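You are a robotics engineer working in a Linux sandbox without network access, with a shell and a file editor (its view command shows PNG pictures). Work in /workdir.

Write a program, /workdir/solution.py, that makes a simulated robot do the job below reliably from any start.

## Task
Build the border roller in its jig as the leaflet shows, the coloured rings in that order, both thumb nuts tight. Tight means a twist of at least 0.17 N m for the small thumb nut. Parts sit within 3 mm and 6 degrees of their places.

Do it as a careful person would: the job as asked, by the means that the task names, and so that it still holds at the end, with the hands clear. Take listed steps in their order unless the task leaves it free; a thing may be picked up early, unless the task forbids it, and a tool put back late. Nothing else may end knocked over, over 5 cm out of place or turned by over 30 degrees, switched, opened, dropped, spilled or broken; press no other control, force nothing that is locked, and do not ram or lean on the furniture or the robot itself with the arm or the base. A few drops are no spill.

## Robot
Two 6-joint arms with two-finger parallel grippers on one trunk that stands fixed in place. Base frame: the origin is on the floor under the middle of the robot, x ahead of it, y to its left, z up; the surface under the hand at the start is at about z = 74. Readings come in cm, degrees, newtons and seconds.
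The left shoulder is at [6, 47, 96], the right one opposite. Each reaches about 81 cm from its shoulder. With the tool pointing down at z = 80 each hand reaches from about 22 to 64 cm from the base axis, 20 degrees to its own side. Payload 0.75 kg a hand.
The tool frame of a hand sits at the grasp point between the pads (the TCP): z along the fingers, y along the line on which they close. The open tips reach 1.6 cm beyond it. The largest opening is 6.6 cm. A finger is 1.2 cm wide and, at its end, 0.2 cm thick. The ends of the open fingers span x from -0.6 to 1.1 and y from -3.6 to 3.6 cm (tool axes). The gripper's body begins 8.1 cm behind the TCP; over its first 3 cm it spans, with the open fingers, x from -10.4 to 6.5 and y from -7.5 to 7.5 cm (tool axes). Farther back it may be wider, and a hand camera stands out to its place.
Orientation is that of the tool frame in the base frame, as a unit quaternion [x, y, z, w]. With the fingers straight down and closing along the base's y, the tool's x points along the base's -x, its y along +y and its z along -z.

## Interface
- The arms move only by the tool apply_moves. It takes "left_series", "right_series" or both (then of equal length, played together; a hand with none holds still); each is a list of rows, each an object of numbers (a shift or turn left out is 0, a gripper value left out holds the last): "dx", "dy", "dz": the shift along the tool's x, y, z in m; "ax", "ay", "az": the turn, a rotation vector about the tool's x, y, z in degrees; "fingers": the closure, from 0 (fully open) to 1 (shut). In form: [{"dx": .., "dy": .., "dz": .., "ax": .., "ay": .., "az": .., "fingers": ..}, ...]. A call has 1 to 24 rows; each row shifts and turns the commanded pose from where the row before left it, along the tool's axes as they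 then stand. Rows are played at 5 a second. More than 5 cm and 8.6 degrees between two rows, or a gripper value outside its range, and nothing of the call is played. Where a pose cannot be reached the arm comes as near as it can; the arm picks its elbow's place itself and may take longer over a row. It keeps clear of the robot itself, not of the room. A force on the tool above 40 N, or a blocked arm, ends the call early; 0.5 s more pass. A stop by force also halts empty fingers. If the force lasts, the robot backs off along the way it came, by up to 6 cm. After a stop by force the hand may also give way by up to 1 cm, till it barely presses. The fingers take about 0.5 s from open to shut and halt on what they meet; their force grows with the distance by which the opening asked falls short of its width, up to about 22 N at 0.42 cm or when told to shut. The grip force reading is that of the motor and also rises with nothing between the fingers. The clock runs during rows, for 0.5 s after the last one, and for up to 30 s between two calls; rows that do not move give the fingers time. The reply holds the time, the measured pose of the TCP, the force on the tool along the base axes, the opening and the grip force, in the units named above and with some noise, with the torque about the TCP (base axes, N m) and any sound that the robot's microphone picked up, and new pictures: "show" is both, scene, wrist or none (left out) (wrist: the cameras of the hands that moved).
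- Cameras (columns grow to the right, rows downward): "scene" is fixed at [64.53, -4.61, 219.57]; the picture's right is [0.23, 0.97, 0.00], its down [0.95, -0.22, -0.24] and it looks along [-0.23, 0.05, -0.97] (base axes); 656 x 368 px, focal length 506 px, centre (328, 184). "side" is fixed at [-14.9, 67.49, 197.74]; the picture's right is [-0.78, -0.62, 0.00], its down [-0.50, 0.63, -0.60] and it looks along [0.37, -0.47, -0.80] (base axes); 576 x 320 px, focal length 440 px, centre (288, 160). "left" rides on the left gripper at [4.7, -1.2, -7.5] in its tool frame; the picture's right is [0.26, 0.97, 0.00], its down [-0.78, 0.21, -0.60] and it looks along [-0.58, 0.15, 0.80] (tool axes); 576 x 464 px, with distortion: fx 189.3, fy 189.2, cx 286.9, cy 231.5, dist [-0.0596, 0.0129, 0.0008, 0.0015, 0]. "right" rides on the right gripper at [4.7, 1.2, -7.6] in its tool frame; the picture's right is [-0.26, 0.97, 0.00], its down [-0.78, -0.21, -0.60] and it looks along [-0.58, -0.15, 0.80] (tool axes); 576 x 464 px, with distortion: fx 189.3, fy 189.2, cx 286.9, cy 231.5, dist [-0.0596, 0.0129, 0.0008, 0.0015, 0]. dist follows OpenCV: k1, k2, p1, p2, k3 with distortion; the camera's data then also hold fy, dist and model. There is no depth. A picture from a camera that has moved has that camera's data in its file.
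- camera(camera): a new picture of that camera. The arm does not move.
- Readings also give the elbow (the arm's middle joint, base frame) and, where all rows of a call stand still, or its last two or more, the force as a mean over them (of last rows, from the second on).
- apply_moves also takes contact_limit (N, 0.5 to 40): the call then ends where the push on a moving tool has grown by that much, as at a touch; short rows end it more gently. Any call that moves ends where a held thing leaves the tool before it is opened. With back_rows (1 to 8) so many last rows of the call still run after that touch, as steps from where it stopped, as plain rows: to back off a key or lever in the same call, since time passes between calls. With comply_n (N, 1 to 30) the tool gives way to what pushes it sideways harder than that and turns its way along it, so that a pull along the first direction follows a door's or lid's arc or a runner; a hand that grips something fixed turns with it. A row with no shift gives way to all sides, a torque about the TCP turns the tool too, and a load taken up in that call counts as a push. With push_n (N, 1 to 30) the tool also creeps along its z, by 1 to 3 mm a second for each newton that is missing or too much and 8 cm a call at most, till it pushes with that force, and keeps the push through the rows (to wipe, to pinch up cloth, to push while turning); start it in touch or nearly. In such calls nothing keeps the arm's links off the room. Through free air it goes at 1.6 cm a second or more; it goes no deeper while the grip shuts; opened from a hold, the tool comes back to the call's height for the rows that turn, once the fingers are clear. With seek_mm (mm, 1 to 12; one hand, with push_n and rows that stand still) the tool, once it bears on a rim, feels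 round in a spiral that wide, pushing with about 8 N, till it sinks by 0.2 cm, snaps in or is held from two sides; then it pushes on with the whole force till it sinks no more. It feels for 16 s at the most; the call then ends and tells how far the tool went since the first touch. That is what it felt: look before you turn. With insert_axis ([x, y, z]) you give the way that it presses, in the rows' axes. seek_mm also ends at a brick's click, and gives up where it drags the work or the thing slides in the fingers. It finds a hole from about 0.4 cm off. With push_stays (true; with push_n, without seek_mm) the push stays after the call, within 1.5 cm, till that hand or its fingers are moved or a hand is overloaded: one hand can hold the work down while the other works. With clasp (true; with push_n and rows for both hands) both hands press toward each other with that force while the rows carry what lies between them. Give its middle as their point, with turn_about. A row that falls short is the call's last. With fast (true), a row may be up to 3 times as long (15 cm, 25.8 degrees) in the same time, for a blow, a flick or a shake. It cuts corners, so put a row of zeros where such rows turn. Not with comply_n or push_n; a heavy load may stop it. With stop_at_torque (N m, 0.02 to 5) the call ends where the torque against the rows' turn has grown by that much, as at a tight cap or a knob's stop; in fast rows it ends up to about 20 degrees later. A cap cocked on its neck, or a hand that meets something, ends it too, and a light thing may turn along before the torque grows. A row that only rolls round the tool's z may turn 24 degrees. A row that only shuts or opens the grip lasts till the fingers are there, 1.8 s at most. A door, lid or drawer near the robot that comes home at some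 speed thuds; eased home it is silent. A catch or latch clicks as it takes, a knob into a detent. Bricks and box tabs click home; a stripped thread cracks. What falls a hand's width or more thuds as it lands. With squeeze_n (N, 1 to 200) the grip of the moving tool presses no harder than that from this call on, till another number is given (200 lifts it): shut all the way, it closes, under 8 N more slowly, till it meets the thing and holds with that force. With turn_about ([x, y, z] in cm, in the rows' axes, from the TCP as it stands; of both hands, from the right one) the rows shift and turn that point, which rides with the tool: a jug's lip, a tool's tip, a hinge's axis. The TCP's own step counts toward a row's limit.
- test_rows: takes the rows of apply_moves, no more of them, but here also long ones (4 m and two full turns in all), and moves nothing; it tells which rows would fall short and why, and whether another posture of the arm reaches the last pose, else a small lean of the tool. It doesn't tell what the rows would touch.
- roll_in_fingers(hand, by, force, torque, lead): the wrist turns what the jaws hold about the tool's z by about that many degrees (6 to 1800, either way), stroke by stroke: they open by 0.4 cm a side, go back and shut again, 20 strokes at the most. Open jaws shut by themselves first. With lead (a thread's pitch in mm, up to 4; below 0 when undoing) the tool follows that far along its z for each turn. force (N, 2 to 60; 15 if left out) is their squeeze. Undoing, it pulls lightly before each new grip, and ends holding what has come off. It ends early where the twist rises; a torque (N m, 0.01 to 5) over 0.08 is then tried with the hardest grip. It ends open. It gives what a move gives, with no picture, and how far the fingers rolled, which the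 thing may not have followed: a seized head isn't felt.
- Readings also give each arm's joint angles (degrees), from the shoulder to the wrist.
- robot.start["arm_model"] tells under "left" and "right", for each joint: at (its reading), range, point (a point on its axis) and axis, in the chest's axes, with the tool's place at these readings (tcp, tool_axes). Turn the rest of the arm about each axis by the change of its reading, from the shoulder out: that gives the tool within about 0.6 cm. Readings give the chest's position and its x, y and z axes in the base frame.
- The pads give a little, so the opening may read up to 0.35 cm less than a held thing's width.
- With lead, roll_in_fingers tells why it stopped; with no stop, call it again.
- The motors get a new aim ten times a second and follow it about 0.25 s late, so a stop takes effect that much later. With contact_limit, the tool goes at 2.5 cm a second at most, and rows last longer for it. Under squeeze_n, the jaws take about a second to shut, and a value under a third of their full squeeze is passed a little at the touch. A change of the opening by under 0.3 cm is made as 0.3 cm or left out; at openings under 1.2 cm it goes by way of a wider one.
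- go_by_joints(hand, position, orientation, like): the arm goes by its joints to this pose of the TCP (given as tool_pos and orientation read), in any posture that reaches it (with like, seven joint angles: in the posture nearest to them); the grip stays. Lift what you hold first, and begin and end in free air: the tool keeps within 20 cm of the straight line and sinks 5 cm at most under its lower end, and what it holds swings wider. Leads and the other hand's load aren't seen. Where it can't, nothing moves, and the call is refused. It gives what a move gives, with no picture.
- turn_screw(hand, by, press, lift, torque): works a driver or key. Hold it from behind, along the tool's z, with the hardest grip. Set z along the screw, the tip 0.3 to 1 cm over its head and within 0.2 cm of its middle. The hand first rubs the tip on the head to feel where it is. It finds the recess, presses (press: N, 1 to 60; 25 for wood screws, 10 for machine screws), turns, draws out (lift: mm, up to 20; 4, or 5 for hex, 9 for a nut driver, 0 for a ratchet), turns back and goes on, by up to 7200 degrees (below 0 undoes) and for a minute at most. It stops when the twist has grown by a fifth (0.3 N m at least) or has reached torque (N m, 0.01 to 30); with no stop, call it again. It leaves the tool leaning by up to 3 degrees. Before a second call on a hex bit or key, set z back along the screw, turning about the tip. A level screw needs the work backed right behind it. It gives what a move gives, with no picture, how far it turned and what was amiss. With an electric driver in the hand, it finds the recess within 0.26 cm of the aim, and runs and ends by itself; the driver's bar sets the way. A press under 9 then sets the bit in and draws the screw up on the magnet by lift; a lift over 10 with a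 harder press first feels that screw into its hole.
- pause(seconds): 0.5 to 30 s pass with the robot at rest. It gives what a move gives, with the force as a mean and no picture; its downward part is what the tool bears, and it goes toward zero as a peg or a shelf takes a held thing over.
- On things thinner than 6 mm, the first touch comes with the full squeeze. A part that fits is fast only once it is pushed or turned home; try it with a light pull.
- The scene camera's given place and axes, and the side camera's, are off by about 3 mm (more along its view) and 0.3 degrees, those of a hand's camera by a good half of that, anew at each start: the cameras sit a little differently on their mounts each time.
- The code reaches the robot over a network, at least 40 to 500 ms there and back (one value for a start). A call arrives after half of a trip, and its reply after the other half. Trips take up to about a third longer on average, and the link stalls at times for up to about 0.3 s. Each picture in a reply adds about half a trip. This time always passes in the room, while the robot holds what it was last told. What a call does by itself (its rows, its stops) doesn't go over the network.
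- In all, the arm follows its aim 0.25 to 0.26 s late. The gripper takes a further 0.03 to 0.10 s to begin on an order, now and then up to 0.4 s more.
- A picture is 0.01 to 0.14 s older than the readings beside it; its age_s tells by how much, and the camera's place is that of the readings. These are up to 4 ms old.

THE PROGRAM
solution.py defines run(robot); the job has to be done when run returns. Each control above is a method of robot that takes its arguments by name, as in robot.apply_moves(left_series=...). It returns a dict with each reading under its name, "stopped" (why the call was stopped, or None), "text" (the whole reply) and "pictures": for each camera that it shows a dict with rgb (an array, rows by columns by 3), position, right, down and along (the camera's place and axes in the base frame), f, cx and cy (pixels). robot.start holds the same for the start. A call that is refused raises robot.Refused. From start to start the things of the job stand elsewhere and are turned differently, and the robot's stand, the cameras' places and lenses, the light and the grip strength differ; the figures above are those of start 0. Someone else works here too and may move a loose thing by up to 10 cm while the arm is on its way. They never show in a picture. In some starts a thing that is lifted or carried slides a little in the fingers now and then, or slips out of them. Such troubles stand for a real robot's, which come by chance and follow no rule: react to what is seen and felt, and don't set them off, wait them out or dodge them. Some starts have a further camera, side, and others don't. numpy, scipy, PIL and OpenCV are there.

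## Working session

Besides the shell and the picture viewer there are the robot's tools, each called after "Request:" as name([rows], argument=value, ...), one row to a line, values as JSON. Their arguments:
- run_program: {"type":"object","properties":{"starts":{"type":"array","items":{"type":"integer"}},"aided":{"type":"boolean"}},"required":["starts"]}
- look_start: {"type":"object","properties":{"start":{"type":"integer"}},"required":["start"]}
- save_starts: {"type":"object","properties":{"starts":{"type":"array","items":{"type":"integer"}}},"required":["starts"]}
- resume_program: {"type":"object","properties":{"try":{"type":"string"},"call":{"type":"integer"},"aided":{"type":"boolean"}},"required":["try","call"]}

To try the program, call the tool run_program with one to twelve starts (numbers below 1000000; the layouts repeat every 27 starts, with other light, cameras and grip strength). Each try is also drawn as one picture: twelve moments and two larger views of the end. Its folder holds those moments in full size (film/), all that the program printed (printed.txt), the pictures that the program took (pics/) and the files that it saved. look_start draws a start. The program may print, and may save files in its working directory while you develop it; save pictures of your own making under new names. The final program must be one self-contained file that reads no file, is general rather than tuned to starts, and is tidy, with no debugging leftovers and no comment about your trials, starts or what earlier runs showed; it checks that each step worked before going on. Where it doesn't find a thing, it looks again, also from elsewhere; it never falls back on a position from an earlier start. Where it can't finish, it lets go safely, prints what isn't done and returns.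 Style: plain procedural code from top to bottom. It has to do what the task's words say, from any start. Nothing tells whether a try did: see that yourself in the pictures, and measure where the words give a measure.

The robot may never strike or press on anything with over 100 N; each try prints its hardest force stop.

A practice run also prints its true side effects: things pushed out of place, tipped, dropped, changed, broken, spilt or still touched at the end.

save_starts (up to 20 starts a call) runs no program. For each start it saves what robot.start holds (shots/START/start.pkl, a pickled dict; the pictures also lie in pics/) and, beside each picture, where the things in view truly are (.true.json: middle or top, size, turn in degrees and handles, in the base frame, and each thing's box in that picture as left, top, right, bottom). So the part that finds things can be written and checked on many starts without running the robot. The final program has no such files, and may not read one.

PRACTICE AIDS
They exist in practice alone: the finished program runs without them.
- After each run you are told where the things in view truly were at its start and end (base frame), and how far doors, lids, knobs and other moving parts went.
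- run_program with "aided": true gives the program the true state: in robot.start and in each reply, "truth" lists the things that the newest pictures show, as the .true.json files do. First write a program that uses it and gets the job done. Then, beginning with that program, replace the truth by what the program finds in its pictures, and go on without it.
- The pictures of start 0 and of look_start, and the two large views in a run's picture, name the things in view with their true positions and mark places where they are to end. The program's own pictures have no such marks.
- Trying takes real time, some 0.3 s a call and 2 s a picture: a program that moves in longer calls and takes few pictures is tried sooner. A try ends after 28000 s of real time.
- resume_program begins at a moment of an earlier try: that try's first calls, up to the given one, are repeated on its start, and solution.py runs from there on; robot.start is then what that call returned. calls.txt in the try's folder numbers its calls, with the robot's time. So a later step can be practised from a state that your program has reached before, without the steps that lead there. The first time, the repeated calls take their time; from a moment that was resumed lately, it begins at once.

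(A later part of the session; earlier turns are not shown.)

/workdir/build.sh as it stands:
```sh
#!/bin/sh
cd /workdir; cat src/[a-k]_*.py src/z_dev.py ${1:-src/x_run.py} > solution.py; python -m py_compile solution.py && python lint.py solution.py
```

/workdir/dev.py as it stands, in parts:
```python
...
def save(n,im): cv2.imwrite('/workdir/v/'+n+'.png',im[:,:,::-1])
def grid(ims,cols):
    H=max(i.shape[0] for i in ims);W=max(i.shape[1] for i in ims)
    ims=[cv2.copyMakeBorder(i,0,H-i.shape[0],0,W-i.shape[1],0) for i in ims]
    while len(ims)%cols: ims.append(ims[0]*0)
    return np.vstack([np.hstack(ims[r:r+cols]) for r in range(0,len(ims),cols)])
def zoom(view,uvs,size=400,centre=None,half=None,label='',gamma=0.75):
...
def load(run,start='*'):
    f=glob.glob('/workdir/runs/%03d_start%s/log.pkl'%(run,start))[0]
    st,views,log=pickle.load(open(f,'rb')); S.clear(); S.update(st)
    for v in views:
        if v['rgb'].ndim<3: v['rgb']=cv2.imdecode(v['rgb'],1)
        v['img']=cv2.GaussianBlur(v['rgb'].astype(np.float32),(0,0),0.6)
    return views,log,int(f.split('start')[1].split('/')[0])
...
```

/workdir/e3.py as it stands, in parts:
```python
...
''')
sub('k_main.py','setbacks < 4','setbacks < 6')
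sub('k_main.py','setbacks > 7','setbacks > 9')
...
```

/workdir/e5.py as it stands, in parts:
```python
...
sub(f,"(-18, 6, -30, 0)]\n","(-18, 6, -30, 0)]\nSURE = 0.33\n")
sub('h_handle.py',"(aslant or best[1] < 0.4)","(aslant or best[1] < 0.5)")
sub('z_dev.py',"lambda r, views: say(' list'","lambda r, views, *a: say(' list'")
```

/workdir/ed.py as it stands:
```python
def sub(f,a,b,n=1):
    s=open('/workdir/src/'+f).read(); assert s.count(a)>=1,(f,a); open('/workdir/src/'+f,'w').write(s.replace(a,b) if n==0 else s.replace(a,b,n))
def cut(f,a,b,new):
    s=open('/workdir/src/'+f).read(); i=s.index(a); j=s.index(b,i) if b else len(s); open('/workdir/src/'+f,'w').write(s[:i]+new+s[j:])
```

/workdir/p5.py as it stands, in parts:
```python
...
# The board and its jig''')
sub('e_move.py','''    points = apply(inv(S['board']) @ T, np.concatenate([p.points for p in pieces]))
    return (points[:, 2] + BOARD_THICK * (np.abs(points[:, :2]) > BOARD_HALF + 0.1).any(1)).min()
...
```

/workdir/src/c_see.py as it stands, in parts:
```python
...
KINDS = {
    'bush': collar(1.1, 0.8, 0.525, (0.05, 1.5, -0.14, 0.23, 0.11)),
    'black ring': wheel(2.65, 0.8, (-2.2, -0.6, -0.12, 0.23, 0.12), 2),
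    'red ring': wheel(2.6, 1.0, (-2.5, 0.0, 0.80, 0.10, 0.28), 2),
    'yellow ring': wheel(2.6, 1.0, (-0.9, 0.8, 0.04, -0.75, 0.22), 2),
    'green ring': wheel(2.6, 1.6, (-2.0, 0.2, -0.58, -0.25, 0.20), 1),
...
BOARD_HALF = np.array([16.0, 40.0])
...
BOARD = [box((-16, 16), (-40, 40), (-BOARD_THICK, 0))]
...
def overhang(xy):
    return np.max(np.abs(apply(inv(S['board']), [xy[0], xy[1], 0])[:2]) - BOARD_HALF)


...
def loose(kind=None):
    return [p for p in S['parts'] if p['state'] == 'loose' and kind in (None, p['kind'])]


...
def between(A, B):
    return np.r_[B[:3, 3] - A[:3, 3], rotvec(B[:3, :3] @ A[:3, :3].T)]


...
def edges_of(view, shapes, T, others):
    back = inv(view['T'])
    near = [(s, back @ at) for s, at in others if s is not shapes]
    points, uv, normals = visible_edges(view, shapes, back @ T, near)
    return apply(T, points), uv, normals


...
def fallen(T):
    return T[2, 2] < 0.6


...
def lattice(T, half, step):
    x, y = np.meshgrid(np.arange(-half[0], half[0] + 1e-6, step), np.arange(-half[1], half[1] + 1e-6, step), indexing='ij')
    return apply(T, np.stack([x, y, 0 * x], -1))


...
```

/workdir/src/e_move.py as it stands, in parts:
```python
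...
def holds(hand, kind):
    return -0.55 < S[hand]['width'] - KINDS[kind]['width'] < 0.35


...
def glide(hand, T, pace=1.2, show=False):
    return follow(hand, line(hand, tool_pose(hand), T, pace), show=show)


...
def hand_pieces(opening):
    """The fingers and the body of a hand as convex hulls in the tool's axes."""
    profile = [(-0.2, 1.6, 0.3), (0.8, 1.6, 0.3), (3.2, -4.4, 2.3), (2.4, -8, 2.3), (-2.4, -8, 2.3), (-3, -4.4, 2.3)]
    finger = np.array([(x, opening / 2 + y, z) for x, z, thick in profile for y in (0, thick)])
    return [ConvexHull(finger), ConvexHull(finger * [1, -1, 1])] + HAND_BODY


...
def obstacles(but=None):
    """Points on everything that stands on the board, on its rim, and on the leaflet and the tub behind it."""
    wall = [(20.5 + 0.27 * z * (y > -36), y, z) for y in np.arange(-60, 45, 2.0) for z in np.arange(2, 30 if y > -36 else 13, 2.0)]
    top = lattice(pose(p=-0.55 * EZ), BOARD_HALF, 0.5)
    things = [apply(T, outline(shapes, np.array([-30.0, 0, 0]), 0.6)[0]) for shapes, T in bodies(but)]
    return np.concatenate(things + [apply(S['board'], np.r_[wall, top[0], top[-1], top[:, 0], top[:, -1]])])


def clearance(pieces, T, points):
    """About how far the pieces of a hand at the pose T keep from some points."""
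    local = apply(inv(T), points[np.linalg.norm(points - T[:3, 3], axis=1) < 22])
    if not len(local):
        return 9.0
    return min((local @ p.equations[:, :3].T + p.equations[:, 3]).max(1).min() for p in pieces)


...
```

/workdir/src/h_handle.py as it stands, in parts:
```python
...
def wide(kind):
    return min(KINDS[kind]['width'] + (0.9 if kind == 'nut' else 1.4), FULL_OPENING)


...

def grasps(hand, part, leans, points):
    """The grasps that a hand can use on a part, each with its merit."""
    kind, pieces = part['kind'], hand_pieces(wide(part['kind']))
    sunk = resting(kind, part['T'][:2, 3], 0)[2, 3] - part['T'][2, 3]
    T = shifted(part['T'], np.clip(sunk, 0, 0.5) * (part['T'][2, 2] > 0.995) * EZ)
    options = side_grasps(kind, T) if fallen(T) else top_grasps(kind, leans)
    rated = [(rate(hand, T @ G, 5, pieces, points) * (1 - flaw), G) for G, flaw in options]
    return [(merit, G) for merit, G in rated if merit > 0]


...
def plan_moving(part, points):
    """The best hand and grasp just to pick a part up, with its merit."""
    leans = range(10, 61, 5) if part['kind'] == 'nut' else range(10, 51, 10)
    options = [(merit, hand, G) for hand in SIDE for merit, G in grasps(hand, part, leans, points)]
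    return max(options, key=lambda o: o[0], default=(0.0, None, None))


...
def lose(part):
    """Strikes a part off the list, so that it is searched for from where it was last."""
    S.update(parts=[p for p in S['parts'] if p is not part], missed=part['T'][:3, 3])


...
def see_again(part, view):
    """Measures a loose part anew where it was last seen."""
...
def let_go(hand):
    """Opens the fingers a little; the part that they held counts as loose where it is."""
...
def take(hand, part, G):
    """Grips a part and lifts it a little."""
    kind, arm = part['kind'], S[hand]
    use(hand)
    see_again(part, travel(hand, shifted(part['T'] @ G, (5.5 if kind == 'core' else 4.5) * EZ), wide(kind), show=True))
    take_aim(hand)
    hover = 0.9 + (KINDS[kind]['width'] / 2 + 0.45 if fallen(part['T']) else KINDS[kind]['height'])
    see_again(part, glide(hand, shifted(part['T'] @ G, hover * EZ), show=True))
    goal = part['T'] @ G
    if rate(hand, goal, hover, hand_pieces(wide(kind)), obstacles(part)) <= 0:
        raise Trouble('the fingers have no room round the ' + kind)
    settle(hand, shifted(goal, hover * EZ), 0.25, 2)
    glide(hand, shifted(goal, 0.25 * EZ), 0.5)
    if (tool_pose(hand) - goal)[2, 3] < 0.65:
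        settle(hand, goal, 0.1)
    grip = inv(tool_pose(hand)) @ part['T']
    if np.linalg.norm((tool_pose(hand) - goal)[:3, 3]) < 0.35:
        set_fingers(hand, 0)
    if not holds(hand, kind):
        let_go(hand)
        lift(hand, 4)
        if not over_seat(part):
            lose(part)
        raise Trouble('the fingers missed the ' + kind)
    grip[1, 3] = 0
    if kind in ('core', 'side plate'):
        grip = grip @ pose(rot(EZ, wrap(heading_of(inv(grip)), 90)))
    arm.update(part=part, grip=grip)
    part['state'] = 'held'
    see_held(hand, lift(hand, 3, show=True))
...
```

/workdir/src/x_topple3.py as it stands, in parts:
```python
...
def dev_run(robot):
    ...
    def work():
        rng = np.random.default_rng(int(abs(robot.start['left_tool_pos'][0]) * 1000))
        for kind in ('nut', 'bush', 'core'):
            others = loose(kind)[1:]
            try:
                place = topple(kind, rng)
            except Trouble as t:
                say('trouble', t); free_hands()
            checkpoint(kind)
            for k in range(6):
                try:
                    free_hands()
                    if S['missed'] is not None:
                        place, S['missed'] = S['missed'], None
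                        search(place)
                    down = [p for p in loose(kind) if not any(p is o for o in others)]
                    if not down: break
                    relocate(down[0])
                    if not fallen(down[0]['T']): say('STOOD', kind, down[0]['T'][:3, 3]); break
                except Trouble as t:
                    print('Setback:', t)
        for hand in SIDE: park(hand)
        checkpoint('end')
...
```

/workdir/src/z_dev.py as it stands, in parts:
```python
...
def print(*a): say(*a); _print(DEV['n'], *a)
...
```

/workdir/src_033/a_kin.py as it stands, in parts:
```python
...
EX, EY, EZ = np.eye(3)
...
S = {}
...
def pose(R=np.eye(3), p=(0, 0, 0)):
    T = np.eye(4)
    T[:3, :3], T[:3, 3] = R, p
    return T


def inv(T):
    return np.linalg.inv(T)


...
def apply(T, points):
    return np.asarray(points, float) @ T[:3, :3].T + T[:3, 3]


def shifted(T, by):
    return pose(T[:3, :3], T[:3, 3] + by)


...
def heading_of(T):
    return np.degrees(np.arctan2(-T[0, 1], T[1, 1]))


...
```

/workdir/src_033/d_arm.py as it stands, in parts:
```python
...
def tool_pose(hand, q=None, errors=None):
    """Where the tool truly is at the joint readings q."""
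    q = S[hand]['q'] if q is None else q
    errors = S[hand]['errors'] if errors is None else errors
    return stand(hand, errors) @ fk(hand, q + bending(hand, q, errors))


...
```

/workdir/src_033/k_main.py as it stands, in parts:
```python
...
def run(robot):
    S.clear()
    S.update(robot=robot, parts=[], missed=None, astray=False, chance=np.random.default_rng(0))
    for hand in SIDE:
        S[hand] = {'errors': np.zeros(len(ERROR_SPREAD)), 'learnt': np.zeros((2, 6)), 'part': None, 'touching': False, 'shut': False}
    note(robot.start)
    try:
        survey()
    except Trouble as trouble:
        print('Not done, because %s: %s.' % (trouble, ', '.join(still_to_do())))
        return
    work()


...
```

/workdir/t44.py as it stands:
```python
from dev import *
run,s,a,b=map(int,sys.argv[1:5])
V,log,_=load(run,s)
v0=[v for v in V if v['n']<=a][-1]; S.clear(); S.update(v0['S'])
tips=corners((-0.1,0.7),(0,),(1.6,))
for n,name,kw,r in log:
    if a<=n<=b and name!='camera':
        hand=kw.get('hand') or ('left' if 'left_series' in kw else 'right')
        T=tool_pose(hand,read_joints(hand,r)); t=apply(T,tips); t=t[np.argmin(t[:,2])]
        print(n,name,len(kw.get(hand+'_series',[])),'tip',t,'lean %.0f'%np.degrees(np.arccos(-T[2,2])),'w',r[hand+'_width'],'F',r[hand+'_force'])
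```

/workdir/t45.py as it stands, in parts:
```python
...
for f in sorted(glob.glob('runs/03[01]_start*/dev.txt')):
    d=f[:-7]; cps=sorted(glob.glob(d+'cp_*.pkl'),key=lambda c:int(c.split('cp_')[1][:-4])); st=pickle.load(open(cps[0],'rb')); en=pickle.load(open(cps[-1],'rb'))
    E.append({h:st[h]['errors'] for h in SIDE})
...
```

```bash
cd /workdir && for r in 030 031 033; do for d in runs/${r}_start*; do echo -n "$(basename $d): "; grep -h "Setback" $d/dev.txt | sed 's/.*Setback: the //' | uniq -c | awk '{$1=$1};1' | tr '\n' ';' | cut -c1-260; echo; done; done
```

```text
030_start1: 1 252 494 Setback: a pose is beyond the reach of the right arm;1 316 614 Setback: a pose is beyond the reach of the right arm;1 563 1144 Setback: a pose is beyond the reach of the right arm;

030_start10: 
030_start13: 4 bush is out of reach;1 243 505 Setback: a pose is beyond the reach of the right arm;1 299 609 Setback: a pose is beyond the reach of the right arm;1 318 641 Setback: a pose is beyond the reach of the right arm;8 bush is out of reach;

030_start15: 
030_start20: 2 black ring is not where it was;1 364 852 Setback: a pose is beyond the reach of the right arm;1 379 886 Setback: a pose is beyond the reach of the right arm;1 397 923 Setback: a pose is beyond the reach of the right arm;1 415 961 Setback: a pose is beyond th

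030_start22: 1 811 1759 Setback: a pose is beyond the reach of the left arm;

030_start3: 1 116 221 Setback: a pose is beyond the reach of the left arm;1 core is not where it was;1 185 471 Setback: no core is to be seen;1 219 598 Setback: no core is to be seen;1 253 726 Setback: no core is to be seen;1 287 855 Setback: no core is to be seen;1 321 9

030_start9: 1 423 831 Setback: a pose is beyond the reach of the right arm;1 left arm was stopped: stopped in row 16 (left hand): the held thing left the tool; the commanded pose is now the measured one;

031_start0: 1 black ring has slipped in the right hand;3 fingers missed the bush;2 bush is not where it was;

031_start11: 1 nut is not where it was;

031_start12: 
031_start13: 1 core has slipped in the left hand;1 side plate is not down on its seat;1 fingers missed the side plate;1 side plate is not down on its seat;1 fingers missed a nut;

031_start14: 1 yellow ring is not where it was;

031_start2: 1 fingers missed the red ring;1 left arm was stopped: stopped in row 15 (left hand): the held thing left the tool; the commanded pose is now the measured one;

031_start20: 2 black ring is not where it was;

031_start3: 1 832 1588 Setback: a pose is beyond the reach of the left arm;

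031_start4: 
031_start5: 3 fingers missed the bush;2 bush is not where it was;1 fingers missed the bush;1 left arm was stopped: stopped in row 2 (left hand): the force on the tool passed its limit at 46 N (the readings are from after the stop); the commanded pose is now the measured o

031_start7: 4 bush is not where it was;

031_start8: 1 yellow ring has slipped in the left hand;

033_start0: 1 core has slipped in the left hand;9 core is not on the frame;

033_start16: 
033_start17: 1 red ring is not where it was;

033_start18: 1 bush is not where it was;

033_start19: 1 green ring is not where it was;

033_start21: 1 450 857 Setback: a pose is beyond the reach of the left arm;

033_start23: 1 black ring is not where it was;

033_start24: 1 yellow ring is not where it was;

033_start25: 1 black ring is not where it was;

033_start5: 1 fingers missed the green ring;1 right arm did not get there: stopped in row 14 (right hand): the held thing left the tool; the commanded pose is now the measured one;1 516 1136 Setback: a pose is beyond the reach of the right arm;

033_start6: 
033_start7: 
```

```bash
cd /workdir && cat > e8.py <<'EOF'
from ed import *
f='h_handle.py'
sub(f,'''    see_again(part, glide(hand, shifted(part['T'] @ G, hover * EZ), show=True))
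''','''    view = glide(hand, shifted(part['T'] @ G, hover * EZ), show=True)
    if not fallen(part['T']):
        see_again(part, view)
''')
sub(f,'''def grasps(hand, part, leans, points):''','''def misses_near(T):
    """How often the fingers have missed a part at about this pose of the tool."""
    return sum(np.linalg.norm(between(T, missed) * [25, 25, 25, 1, 1, 1]) < 30 for missed in S['misses'])


def grasps(hand, part, leans, points):''')
sub(f,"* (1 - flaw), G) for G, flaw in options]","* (1 - flaw) * 0.4 ** misses_near(T @ G), G) for G, flaw in options]")
sub(f,'''    if not holds(hand, kind):
        let_go(hand)
''','''    if not holds(hand, kind):
        S['misses'].append(goal)
        let_go(hand)
''')
sub('k_main.py',"parts=[], missed=None,","parts=[], misses=[], missed=None,")
import re,glob
for g in glob.glob('src/*.py'):
    s=open(g).read(); t=s.replace("S['missed']","S['lost at']").replace("missed=part['T'][:3, 3])","**{'lost at': part['T'][:3, 3]})")
    t=s.replace("S['missed']","S['lost_at']").replace("missed=part['T']","lost_at=part['T']").replace("missed=None","lost_at=None")
    if t!=s: open(g,'w').write(t)
EOF
python e8.py && grep -n "lost_at" src/[a-k]*.py | cut -c1-160 && ./build.sh src/x_topple3.py
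```

```text
src/f_survey.py:105:        S['lost_at'] = S['board'][:3, 3]
src/h_handle.py:184:    S.update(parts=[p for p in S['parts'] if p is not part], lost_at=part['T'][:3, 3])
src/k_main.py:39:    if S['lost_at'] is not None or any(map(missing, ORDER[len(fitted()):][:1])):
src/k_main.py:40:        place, S['lost_at'] = S['lost_at'], None
src/k_main.py:63:    S.update(robot=robot, parts=[], misses=[], lost_at=None, astray=False, chance=np.random.default_rng(0))
```

Request:
run_program(starts=[9,12,14])

```text
start 9: the program ran to its end; ended at 680 s after 204 calls; force stops 0; side effects: none; picture: runs/038_start9/film.png
truly, at the start (base frame, cm): white bush middle [28.0, -7.9, 74.4], turned 70.0 degrees; square core middle [54.3, 15.0, 79.1], turned 94.0 degrees; black bar ring middle [47.6, 36.9, 75.3], turned -132.0 degrees; red dot ring middle [42.9, -3.7, 75.4], turned -60.0 degrees; yellow diamond ring middle [29.7, 22.9, 75.3], turned 107.0 degrees; green leaf ring middle [35.8, -28.8, 75.7], turned 78.0 degrees; yellow diamond ring middle [59.3, 30.9, 75.4], turned 86.0 degrees; red dot ring middle [44.7, 21.8, 75.4], turned 72.0 degrees; black bar ring middle [41.1, -20.3, 75.3], turned -155.0 degrees; end disc middle [48.2, -25.2, 75.3], turned -89.0 degrees; white bush middle [36.5, 6.0, 75.3], turned -90.0 degrees; blue side plate middle [55.5, -21.5, 76.0], turned -90.0 degrees; small thumb nut middle [53.2, -13.1, 75.6], turned -29.0 degrees; small thumb nut middle [58.0, -0.9, 75.6], turned -5.0 degrees; blue roller frame middle [49.5, 0.4, 81.4], turned -90.0 degrees; roller work board middle [46.0, 4.0, 76.0], turned -90.0 degrees
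truly, at the end (base frame, cm): white bush middle [40.1, -10.0, 75.3], turned 16.0 degrees; square core middle [56.0, 20.2, 79.1], turned 72.0 degrees; black bar ring middle [47.6, 36.9, 75.3], turned -132.0 degrees; red dot ring middle [42.9, -3.7, 75.4], turned -60.0 degrees; yellow diamond ring middle [29.7, 22.9, 75.3], turned 107.0 degrees; green leaf ring middle [35.8, -28.8, 75.7], turned 78.0 degrees; yellow diamond ring middle [59.3, 30.9, 75.4], turned 86.0 degrees; red dot ring middle [44.7, 21.8, 75.4], turned 72.0 degrees; black bar ring middle [41.1, -20.3, 75.3], turned -155.0 degrees; end disc middle [48.2, -25.2, 75.3], turned -89.0 degrees; white bush middle [36.5, 6.0, 75.3], turned -90.0 degrees; blue side plate middle [55.5, -21.5, 76.0], turned -90.0 degrees; small thumb nut middle [42.0, 10.2, 75.6], turned -83.0 degrees; small thumb nut middle [58.0, -0.9, 75.6], turned -5.0 degrees
37 Setback: the nut has moved
39 Setback: the nut has moved
41 Setback: the nut has moved
real 658 s

start 12: the program ran to its end; ended at 464 s after 147 calls; force stops 1, the hardest at 53 N; side effects: none; picture: runs/038_start12/film.png
truly, at the start (base frame, cm): white bush middle [28.1, 28.6, 74.4], turned -162.0 degrees; square core middle [61.3, 10.6, 79.1], turned 156.0 degrees; black bar ring middle [43.9, 36.3, 75.3], turned 147.0 degrees; red dot ring middle [57.8, -16.7, 75.4], turned 58.0 degrees; yellow diamond ring middle [39.1, 22.2, 75.4], turned -85.0 degrees; green leaf ring middle [36.5, -33.5, 75.7], turned -30.0 degrees; yellow diamond ring middle [62.7, 21.6, 75.2], turned 90.0 degrees; red dot ring middle [46.5, 14.1, 75.4], turned 131.0 degrees; black bar ring middle [61.7, -6.1, 75.3], turned -78.0 degrees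; end disc middle [53.5, -34.2, 75.3], turned -10.0 degrees; white bush middle [36.5, 1.0, 75.3], turned -90.0 degrees; blue side plate middle [55.5, -26.5, 76.0], turned -90.0 degrees; small thumb nut middle [34.1, -3.3, 75.6], turned 101.0 degrees; small thumb nut middle [47.3, -23.6, 75.6], turned -110.0 degrees; blue roller frame middle [49.5, -4.6, 81.4], turned -90.0 degrees; roller work board middle [46.0, -1.0, 76.0], turned -90.0 degrees
truly, at the end (base frame, cm): white bush middle [54.1, 14.9, 75.3], turned 147.0 degrees; square core middle [56.0, 9.1, 79.1], turned 83.0 degrees; black bar ring middle [44.2, 36.1, 75.3], turned 147.0 degrees; red dot ring middle [58.0, -17.0, 75.4], turned 57.0 degrees; yellow diamond ring middle [39.4, 22.0, 75.4], turned -85.0 degrees; green leaf ring middle [36.7, -33.7, 75.7], turned -30.0 degrees; yellow diamond ring middle [63.0, 21.3, 75.2], turned 90.0 degrees; red dot ring middle [46.8, 13.8, 75.4], turned 131.0 degrees; black bar ring middle [61.9, -6.4, 75.3], turned -79.0 degrees; end disc middle [53.7, -34.4, 75.3], turned -10.0 degrees; white bush middle [36.7, 0.8, 75.3], turned -90.0 degrees; blue side plate middle [55.7, -26.7, 76.0], turned -90.0 degrees; small thumb nut middle [34.3, -3.5, 75.6], turned 100.0 degrees; small thumb nut middle [34.2, 6.5, 75.6], turned 24.0 degrees
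40 Setback: the nut has moved
real 507 s

start 14: the program ran to its end; ended at 455 s after 152 calls; force stops 0; side effects: none; picture: runs/038_start14/film.png
truly, at the start (base frame, cm): white bush middle [29.3, 12.4, 75.3], turned -8.0 degrees; square core middle [55.0, 17.0, 79.1], turned 166.0 degrees; black bar ring middle [43.0, 37.6, 75.3], turned -128.0 degrees; red dot ring middle [30.7, -6.9, 75.4], turned 84.0 degrees; yellow diamond ring middle [32.5, 27.9, 75.4], turned -26.0 degrees; green leaf ring middle [43.4, -25.2, 75.7], turned -134.0 degrees; yellow diamond ring middle [54.8, 24.4, 75.4], turned 90.0 degrees; red dot ring middle [41.3, 21.2, 75.4], turned -99.0 degrees; black bar ring middle [31.0, -15.0, 75.3], turned -12.0 degrees; end disc middle [27.7, -33.4, 75.3], turned 69.0 degrees; white bush middle [53.0, -3.2, 75.3], turned -63.0 degrees; blue side plate middle [50.5, -21.5, 76.0], turned -90.0 degrees; small thumb nut middle [50.3, 5.5, 75.6], turned 121.0 degrees; small thumb nut middle [59.0, -4.5, 74.7], turned -102.0 degrees; blue roller frame middle [44.5, 0.4, 81.4], turned -90.0 degrees; roller work board middle [41.0, 4.0, 76.0], turned -90.0 degrees
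truly, at the end (base frame, cm): white bush middle [29.2, 6.1, 75.3], turned -123.0 degrees; square core middle [51.1, 14.0, 79.1], turned 143.0 degrees; black bar ring middle [43.0, 37.6, 75.3], turned -128.0 degrees; red dot ring middle [30.7, -6.9, 75.4], turned 84.0 degrees; yellow diamond ring middle [32.5, 27.9, 75.4], turned -26.0 degrees; green leaf ring middle [43.4, -25.2, 75.7], turned -134.0 degrees; yellow diamond ring middle [54.8, 24.4, 75.4], turned 90.0 degrees; red dot ring middle [41.3, 21.2, 75.4], turned -99.0 degrees; black bar ring middle [31.0, -15.0, 75.3], turned -12.0 degrees; end disc middle [27.7, -33.4, 75.3], turned 69.0 degrees; white bush middle [53.0, -3.2, 75.3], turned -63.0 degrees; blue side plate middle [50.5, -21.5, 76.0], turned -90.0 degrees; small thumb nut middle [37.4, 8.0, 75.6], turned -86.0 degrees; small thumb nut middle [59.0, -4.5, 74.7], turned -102.0 degrees
37 Setback: the nut has moved
real 438 s
```

```bash
cd /workdir && grep -n -B8 -A6 "TEXT" runs/038_start12/dev.txt | cut -c1-220 | head -50
```

```text
16-  51  154      held 0.48 [-0.   -0.01 -0.02  0.05 -0.56 -0.07]
17-  51  154  took 2.26 28.50 [ 0.13 -0.01 -0.03 -0.04 -0.26 -0.07]
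18-  54  168      held 0.64 [-0.13 -0.18  0.36 -0.25  5.55  0.38]
19-  59  176      again 0.76 [-0.01 -0.19  0.05 -0.09 -0.17  0.  ]
20-  59  176  put down right [34.2  7.4 74.9]
21-  59  176 STOOD nut [34.07  7.16 74.96]
22-  63  190      again 0.74 [ 0.06 -0.05 -0.02  0.03 -0.02 -0.  ]
23-  65  193      again 0.77 [-0.01  0.    0.   -0.02  0.03 -0.  ]
24:  71  200    TEXT ['stopped in row 1 (left hand): the force on the tool passed its limit at 53 N (the readings are from after the stop); the commanded pose is now the measured one']
25-  72  200 trouble the left arm did not get there: stopped in row 1 (left hand): the force on the tool passed its limit at 53 N (the readings are from after the stop); the commanded pose is now the measured one
26-  72  200 CP bush real 217
27-  75  215      again 0.68 [-0.03  0.11  0.01  0.03 -0.07 -0.  ]
28-  77  218      again 0.68 [ 0.   -0.    0.    0.01 -0.01  0.  ]
29-  81  224      held 0.68 [-0.02  0.02 -0.01 -0.17 -0.07  0.03]
30-  81  224  took 2.09 28.80 [-0.04  0.02 -0.02 -0.29 -0.27  0.98]
```

```bash
cd /workdir && python t44.py 38 12 64 72; python - <<'EOF'
from dev import *
V,log,_=load(38,12)
ims=[]
for n in (63,65,75,77):
    v=[v for v in V if v['n']==n][0]; S.clear(); S.update(v['S'])
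    p=min(loose('bush'),key=lambda p:np.linalg.norm(p['T'][:2,3]-(28.3,29)))
    uv=edges_of(v,KINDS['bush']['shapes'],p['T'],[])[1]; ub=edges_of(v,BOARD,S['board'],[])[1]
    ims.append(zoom(v,[uv,ub],400,centre=np.array([287,190.]),half=130,label=n))
    print(n,apply(inv(S['board']),p['T'][:3,3]),heading_of(tool_pose('left',v['q'])),heading_of(S['board']))
save('a',grid(ims,4))
EOF
```

```text
64 go_by_joints 0 tip [28.57 29.12 78.91] lean 39 w 3.6 F [-0.9, 0.3, -2.2]
65 apply_moves 6 tip [28.49 28.99 75.98] lean 40 w 3.6 F [-3.8, 1.3, 3.5]
66 apply_moves 4 tip [28.54 28.83 74.92] lean 40 w 3.53 F [-4.4, 3.8, 12.6]
67 apply_moves 1 tip [28.55 28.82 74.88] lean 40 w 3.5 F [-6.2, 5.2, 24.5]
68 apply_moves 2 tip [28.56 28.8  74.88] lean 40 w 3.48 F [-1.0, 5.7, 27.1]
69 apply_moves 1 tip [28.56 28.81 74.86] lean 40 w 3.5 F [-1.6, 5.4, 29.2]
70 apply_moves 1 tip [28.58 28.78 74.87] lean 40 w 3.46 F [-3.2, 5.8, 34.9]
71 apply_moves 2 tip [28.44 28.91 74.89] lean 41 w 4.39 F [-0.6, -1.1, -1.3]
72 go_by_joints 0 tip [28.45 28.94 74.76] lean 41 w 3.82 F [-2.5, 0.1, 3.1]
63 [-17.88  29.59  -0.78] -131.9510755619461 -0.0
65 [-17.82  29.54  -0.8 ] -132.21121984874213 -0.0
75 [-17.84  29.54  -0.8 ] 19.544043777559303 -0.0
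77 [-17.86  29.65  -0.79] 19.426257062872015 -0.0
```

View /workdir/v/a.png

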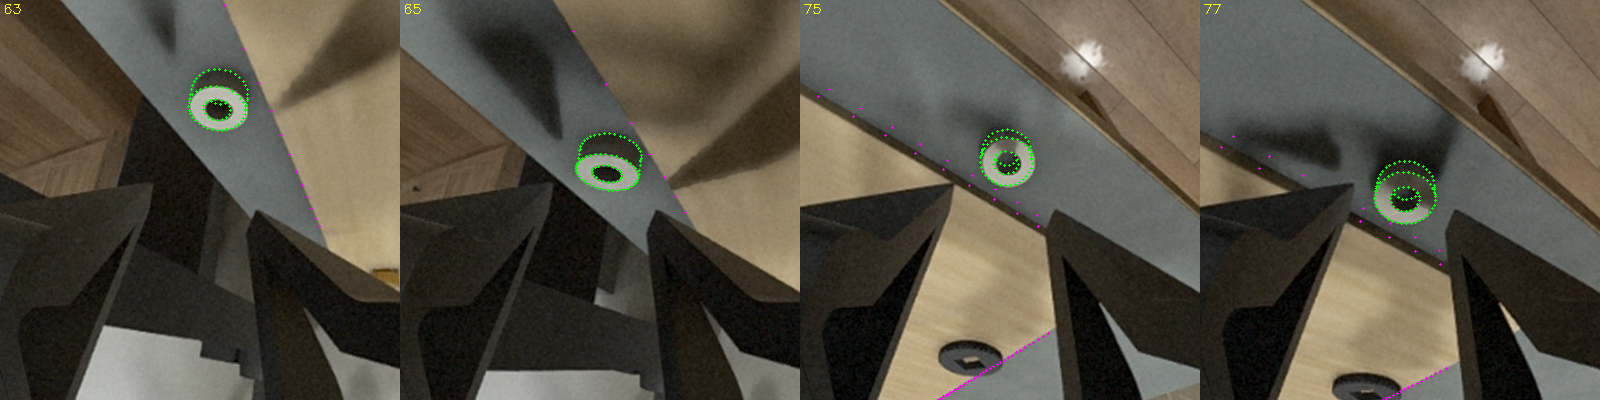

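```bash
cd /workdir && cat > t60.py <<'EOF'
from dev import *
seen=set()
for f in sorted(glob.glob('runs/03[013]_start*/dev.txt'))[::-1]:
    run=int(f[5:8]); s=int(f.split('start')[1].split('/')[0])
    if s in seen: continue
    seen.add(s)
    cp=min(glob.glob(f.replace('dev.txt','cp_*.pkl')),key=lambda x:int(x.split('cp_')[1][:-4]))
    S.clear(); S.update(pickle.load(open(cp,'rb'))); S['misses']=[]
    top=lattice(np.eye(4),BOARD_HALF,0.25); rim=apply(S['board'],np.r_[top[0],top[-1],top[:,0],top[:,-1]])
    for p in S['parts']:
        o=overhang(p['T'][:2,3])
        if not 0<o<KINDS[p['kind']]['radius']+2.5: continue
        pts=obstacles(p); m,h,G=plan_moving(p,pts)
        c=clearance(hand_pieces(wide(p['kind'])),p['T']@G,rim) if h else 9
        m2=plan_moving(p,np.r_[pts,rim-0.15*EZ])[0]
        print(s,p['kind'],'over %.1f tilt %.0f merit %.2f rimclear %.2f new %.2f'%(o,np.degrees(np.arccos(min(1,p['T'][2,2]))),m,c,m2),flush=True)
EOF
python t60.py
```

```text
7 bush over 1.7 tilt 0 merit 0.91 rimclear 0.62 new 0.91
5 bush over 1.9 tilt 0 merit 0.91 rimclear 0.63 new 0.91
25 yellow ring over 1.3 tilt 12 merit 0.87 rimclear 0.32 new 0.83
23 green ring over 1.5 tilt 12 merit 0.89 rimclear 0.49 new 0.86
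19 red ring over 0.1 tilt 17 merit 0.79 rimclear 0.73 new 0.79
19 bush over 1.8 tilt 0 merit 0.92 rimclear 0.45 new 0.91
17 nut over 1.5 tilt 0 merit 0.88 rimclear 0.14 new 0.73
17 bush over 1.5 tilt 0 merit 0.91 rimclear 0.65 new 0.91
17 end disc over 1.2 tilt 15 merit 0.70 rimclear 0.34 new 0.68
16 bush over 1.8 tilt 0 merit 0.91 rimclear 0.68 new 0.91
8 bush over 1.3 tilt 0 merit 0.87 rimclear 0.46 new 0.77
4 bush over 0.2 tilt 43 merit 0.85 rimclear 0.30 new 0.63
3 bush over 1.5 tilt 0 merit 0.91 rimclear 0.67 new 0.91
20 bush over 1.5 tilt 0 merit 0.91 rimclear 0.66 new 0.91
20 yellow ring over 0.7 tilt 15 merit 0.73 rimclear 0.16 new 0.70
2 red ring over 1.0 tilt 14 merit 0.83 rimclear 0.49 new 0.77
14 nut over 2.0 tilt 0 merit 0.89 rimclear 0.18 new 0.74
13 bush over 2.0 tilt 0 merit 0.92 rimclear 0.46 new 0.91
13 nut over 2.5 tilt 0 merit 0.92 rimclear 0.29 new 0.92
12 yellow ring over 0.5 tilt 15 merit 0.85 rimclear 0.25 new 0.70
12 bush over 1.9 tilt 0 merit 0.64 rimclear 0.34 new 0.54
11 bush over 1.8 tilt 0 merit 0.91 rimclear 0.66 new 0.91
9 bush over 2.0 tilt 0 merit 0.93 rimclear 0.47 new 0.92
9 yellow ring over 0.2 tilt 18 merit 0.60 rimclear 0.91 new 0.60
15 nut over 1.9 tilt 0 merit 0.94 rimclear 0.38 new 0.91
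15 end disc over 1.2 tilt 15 merit 0.67 rimclear 0.63 new 0.67
10 yellow ring over 1.1 tilt 13 merit 0.86 rimclear 0.40 new 0.84
1 yellow ring over 0.2 tilt 18 merit 0.84 rimclear 0.86 new 0.84
1 nut over 1.8 tilt 0 merit 0.88 rimclear 0.19 new 0.69
```

```bash
cd /workdir && python - <<'EOF'
from ed import *
sub('e_move.py',"    top = lattice(pose(p=-0.55 * EZ), BOARD_HALF, 0.5)\n","    top = lattice(pose(p=(-0.15 if but and overhang(but['T'][:2, 3]) > 0 else -0.55) * EZ), BOARD_HALF, 0.5)\n")
EOF
./build.sh && rm -rf src_039 && cp -r src src_039 && cat t39.py
```

```text
import glob,sys,re,numpy as np
for f in sorted(glob.glob('runs/%s_start*/dev.txt'%sys.argv[1])):
    o=[]; jig=None; last=''
    for l in open(f):
        w=l.split()
        if len(w)<3: continue
        if w[2] in('peck','hook','seek'): o.append(w[2][0]+('+' if w[4]=='OK' else '-') if w[3]!='13.10' or w[4]!='OK' else '')
        if w[2]=='CP': o.append(' '+(w[5] if w[3]=='fit' else 'T')[:3]+':')
        if w[2]=='Setback:': o.append('!')
        if w[2]=='work':
            j=np.array(re.findall(r'jig \[(.*)\]',l)[0].split(),float)
            if jig is None: jig=j
            if np.linalg.norm((j-jig)[:2])>0.3: o.append('(%.1f)'%np.linalg.norm((j-jig)[:2])); jig=j
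    print(f.split('start')[1].split('/')[0],''.join(o))
```

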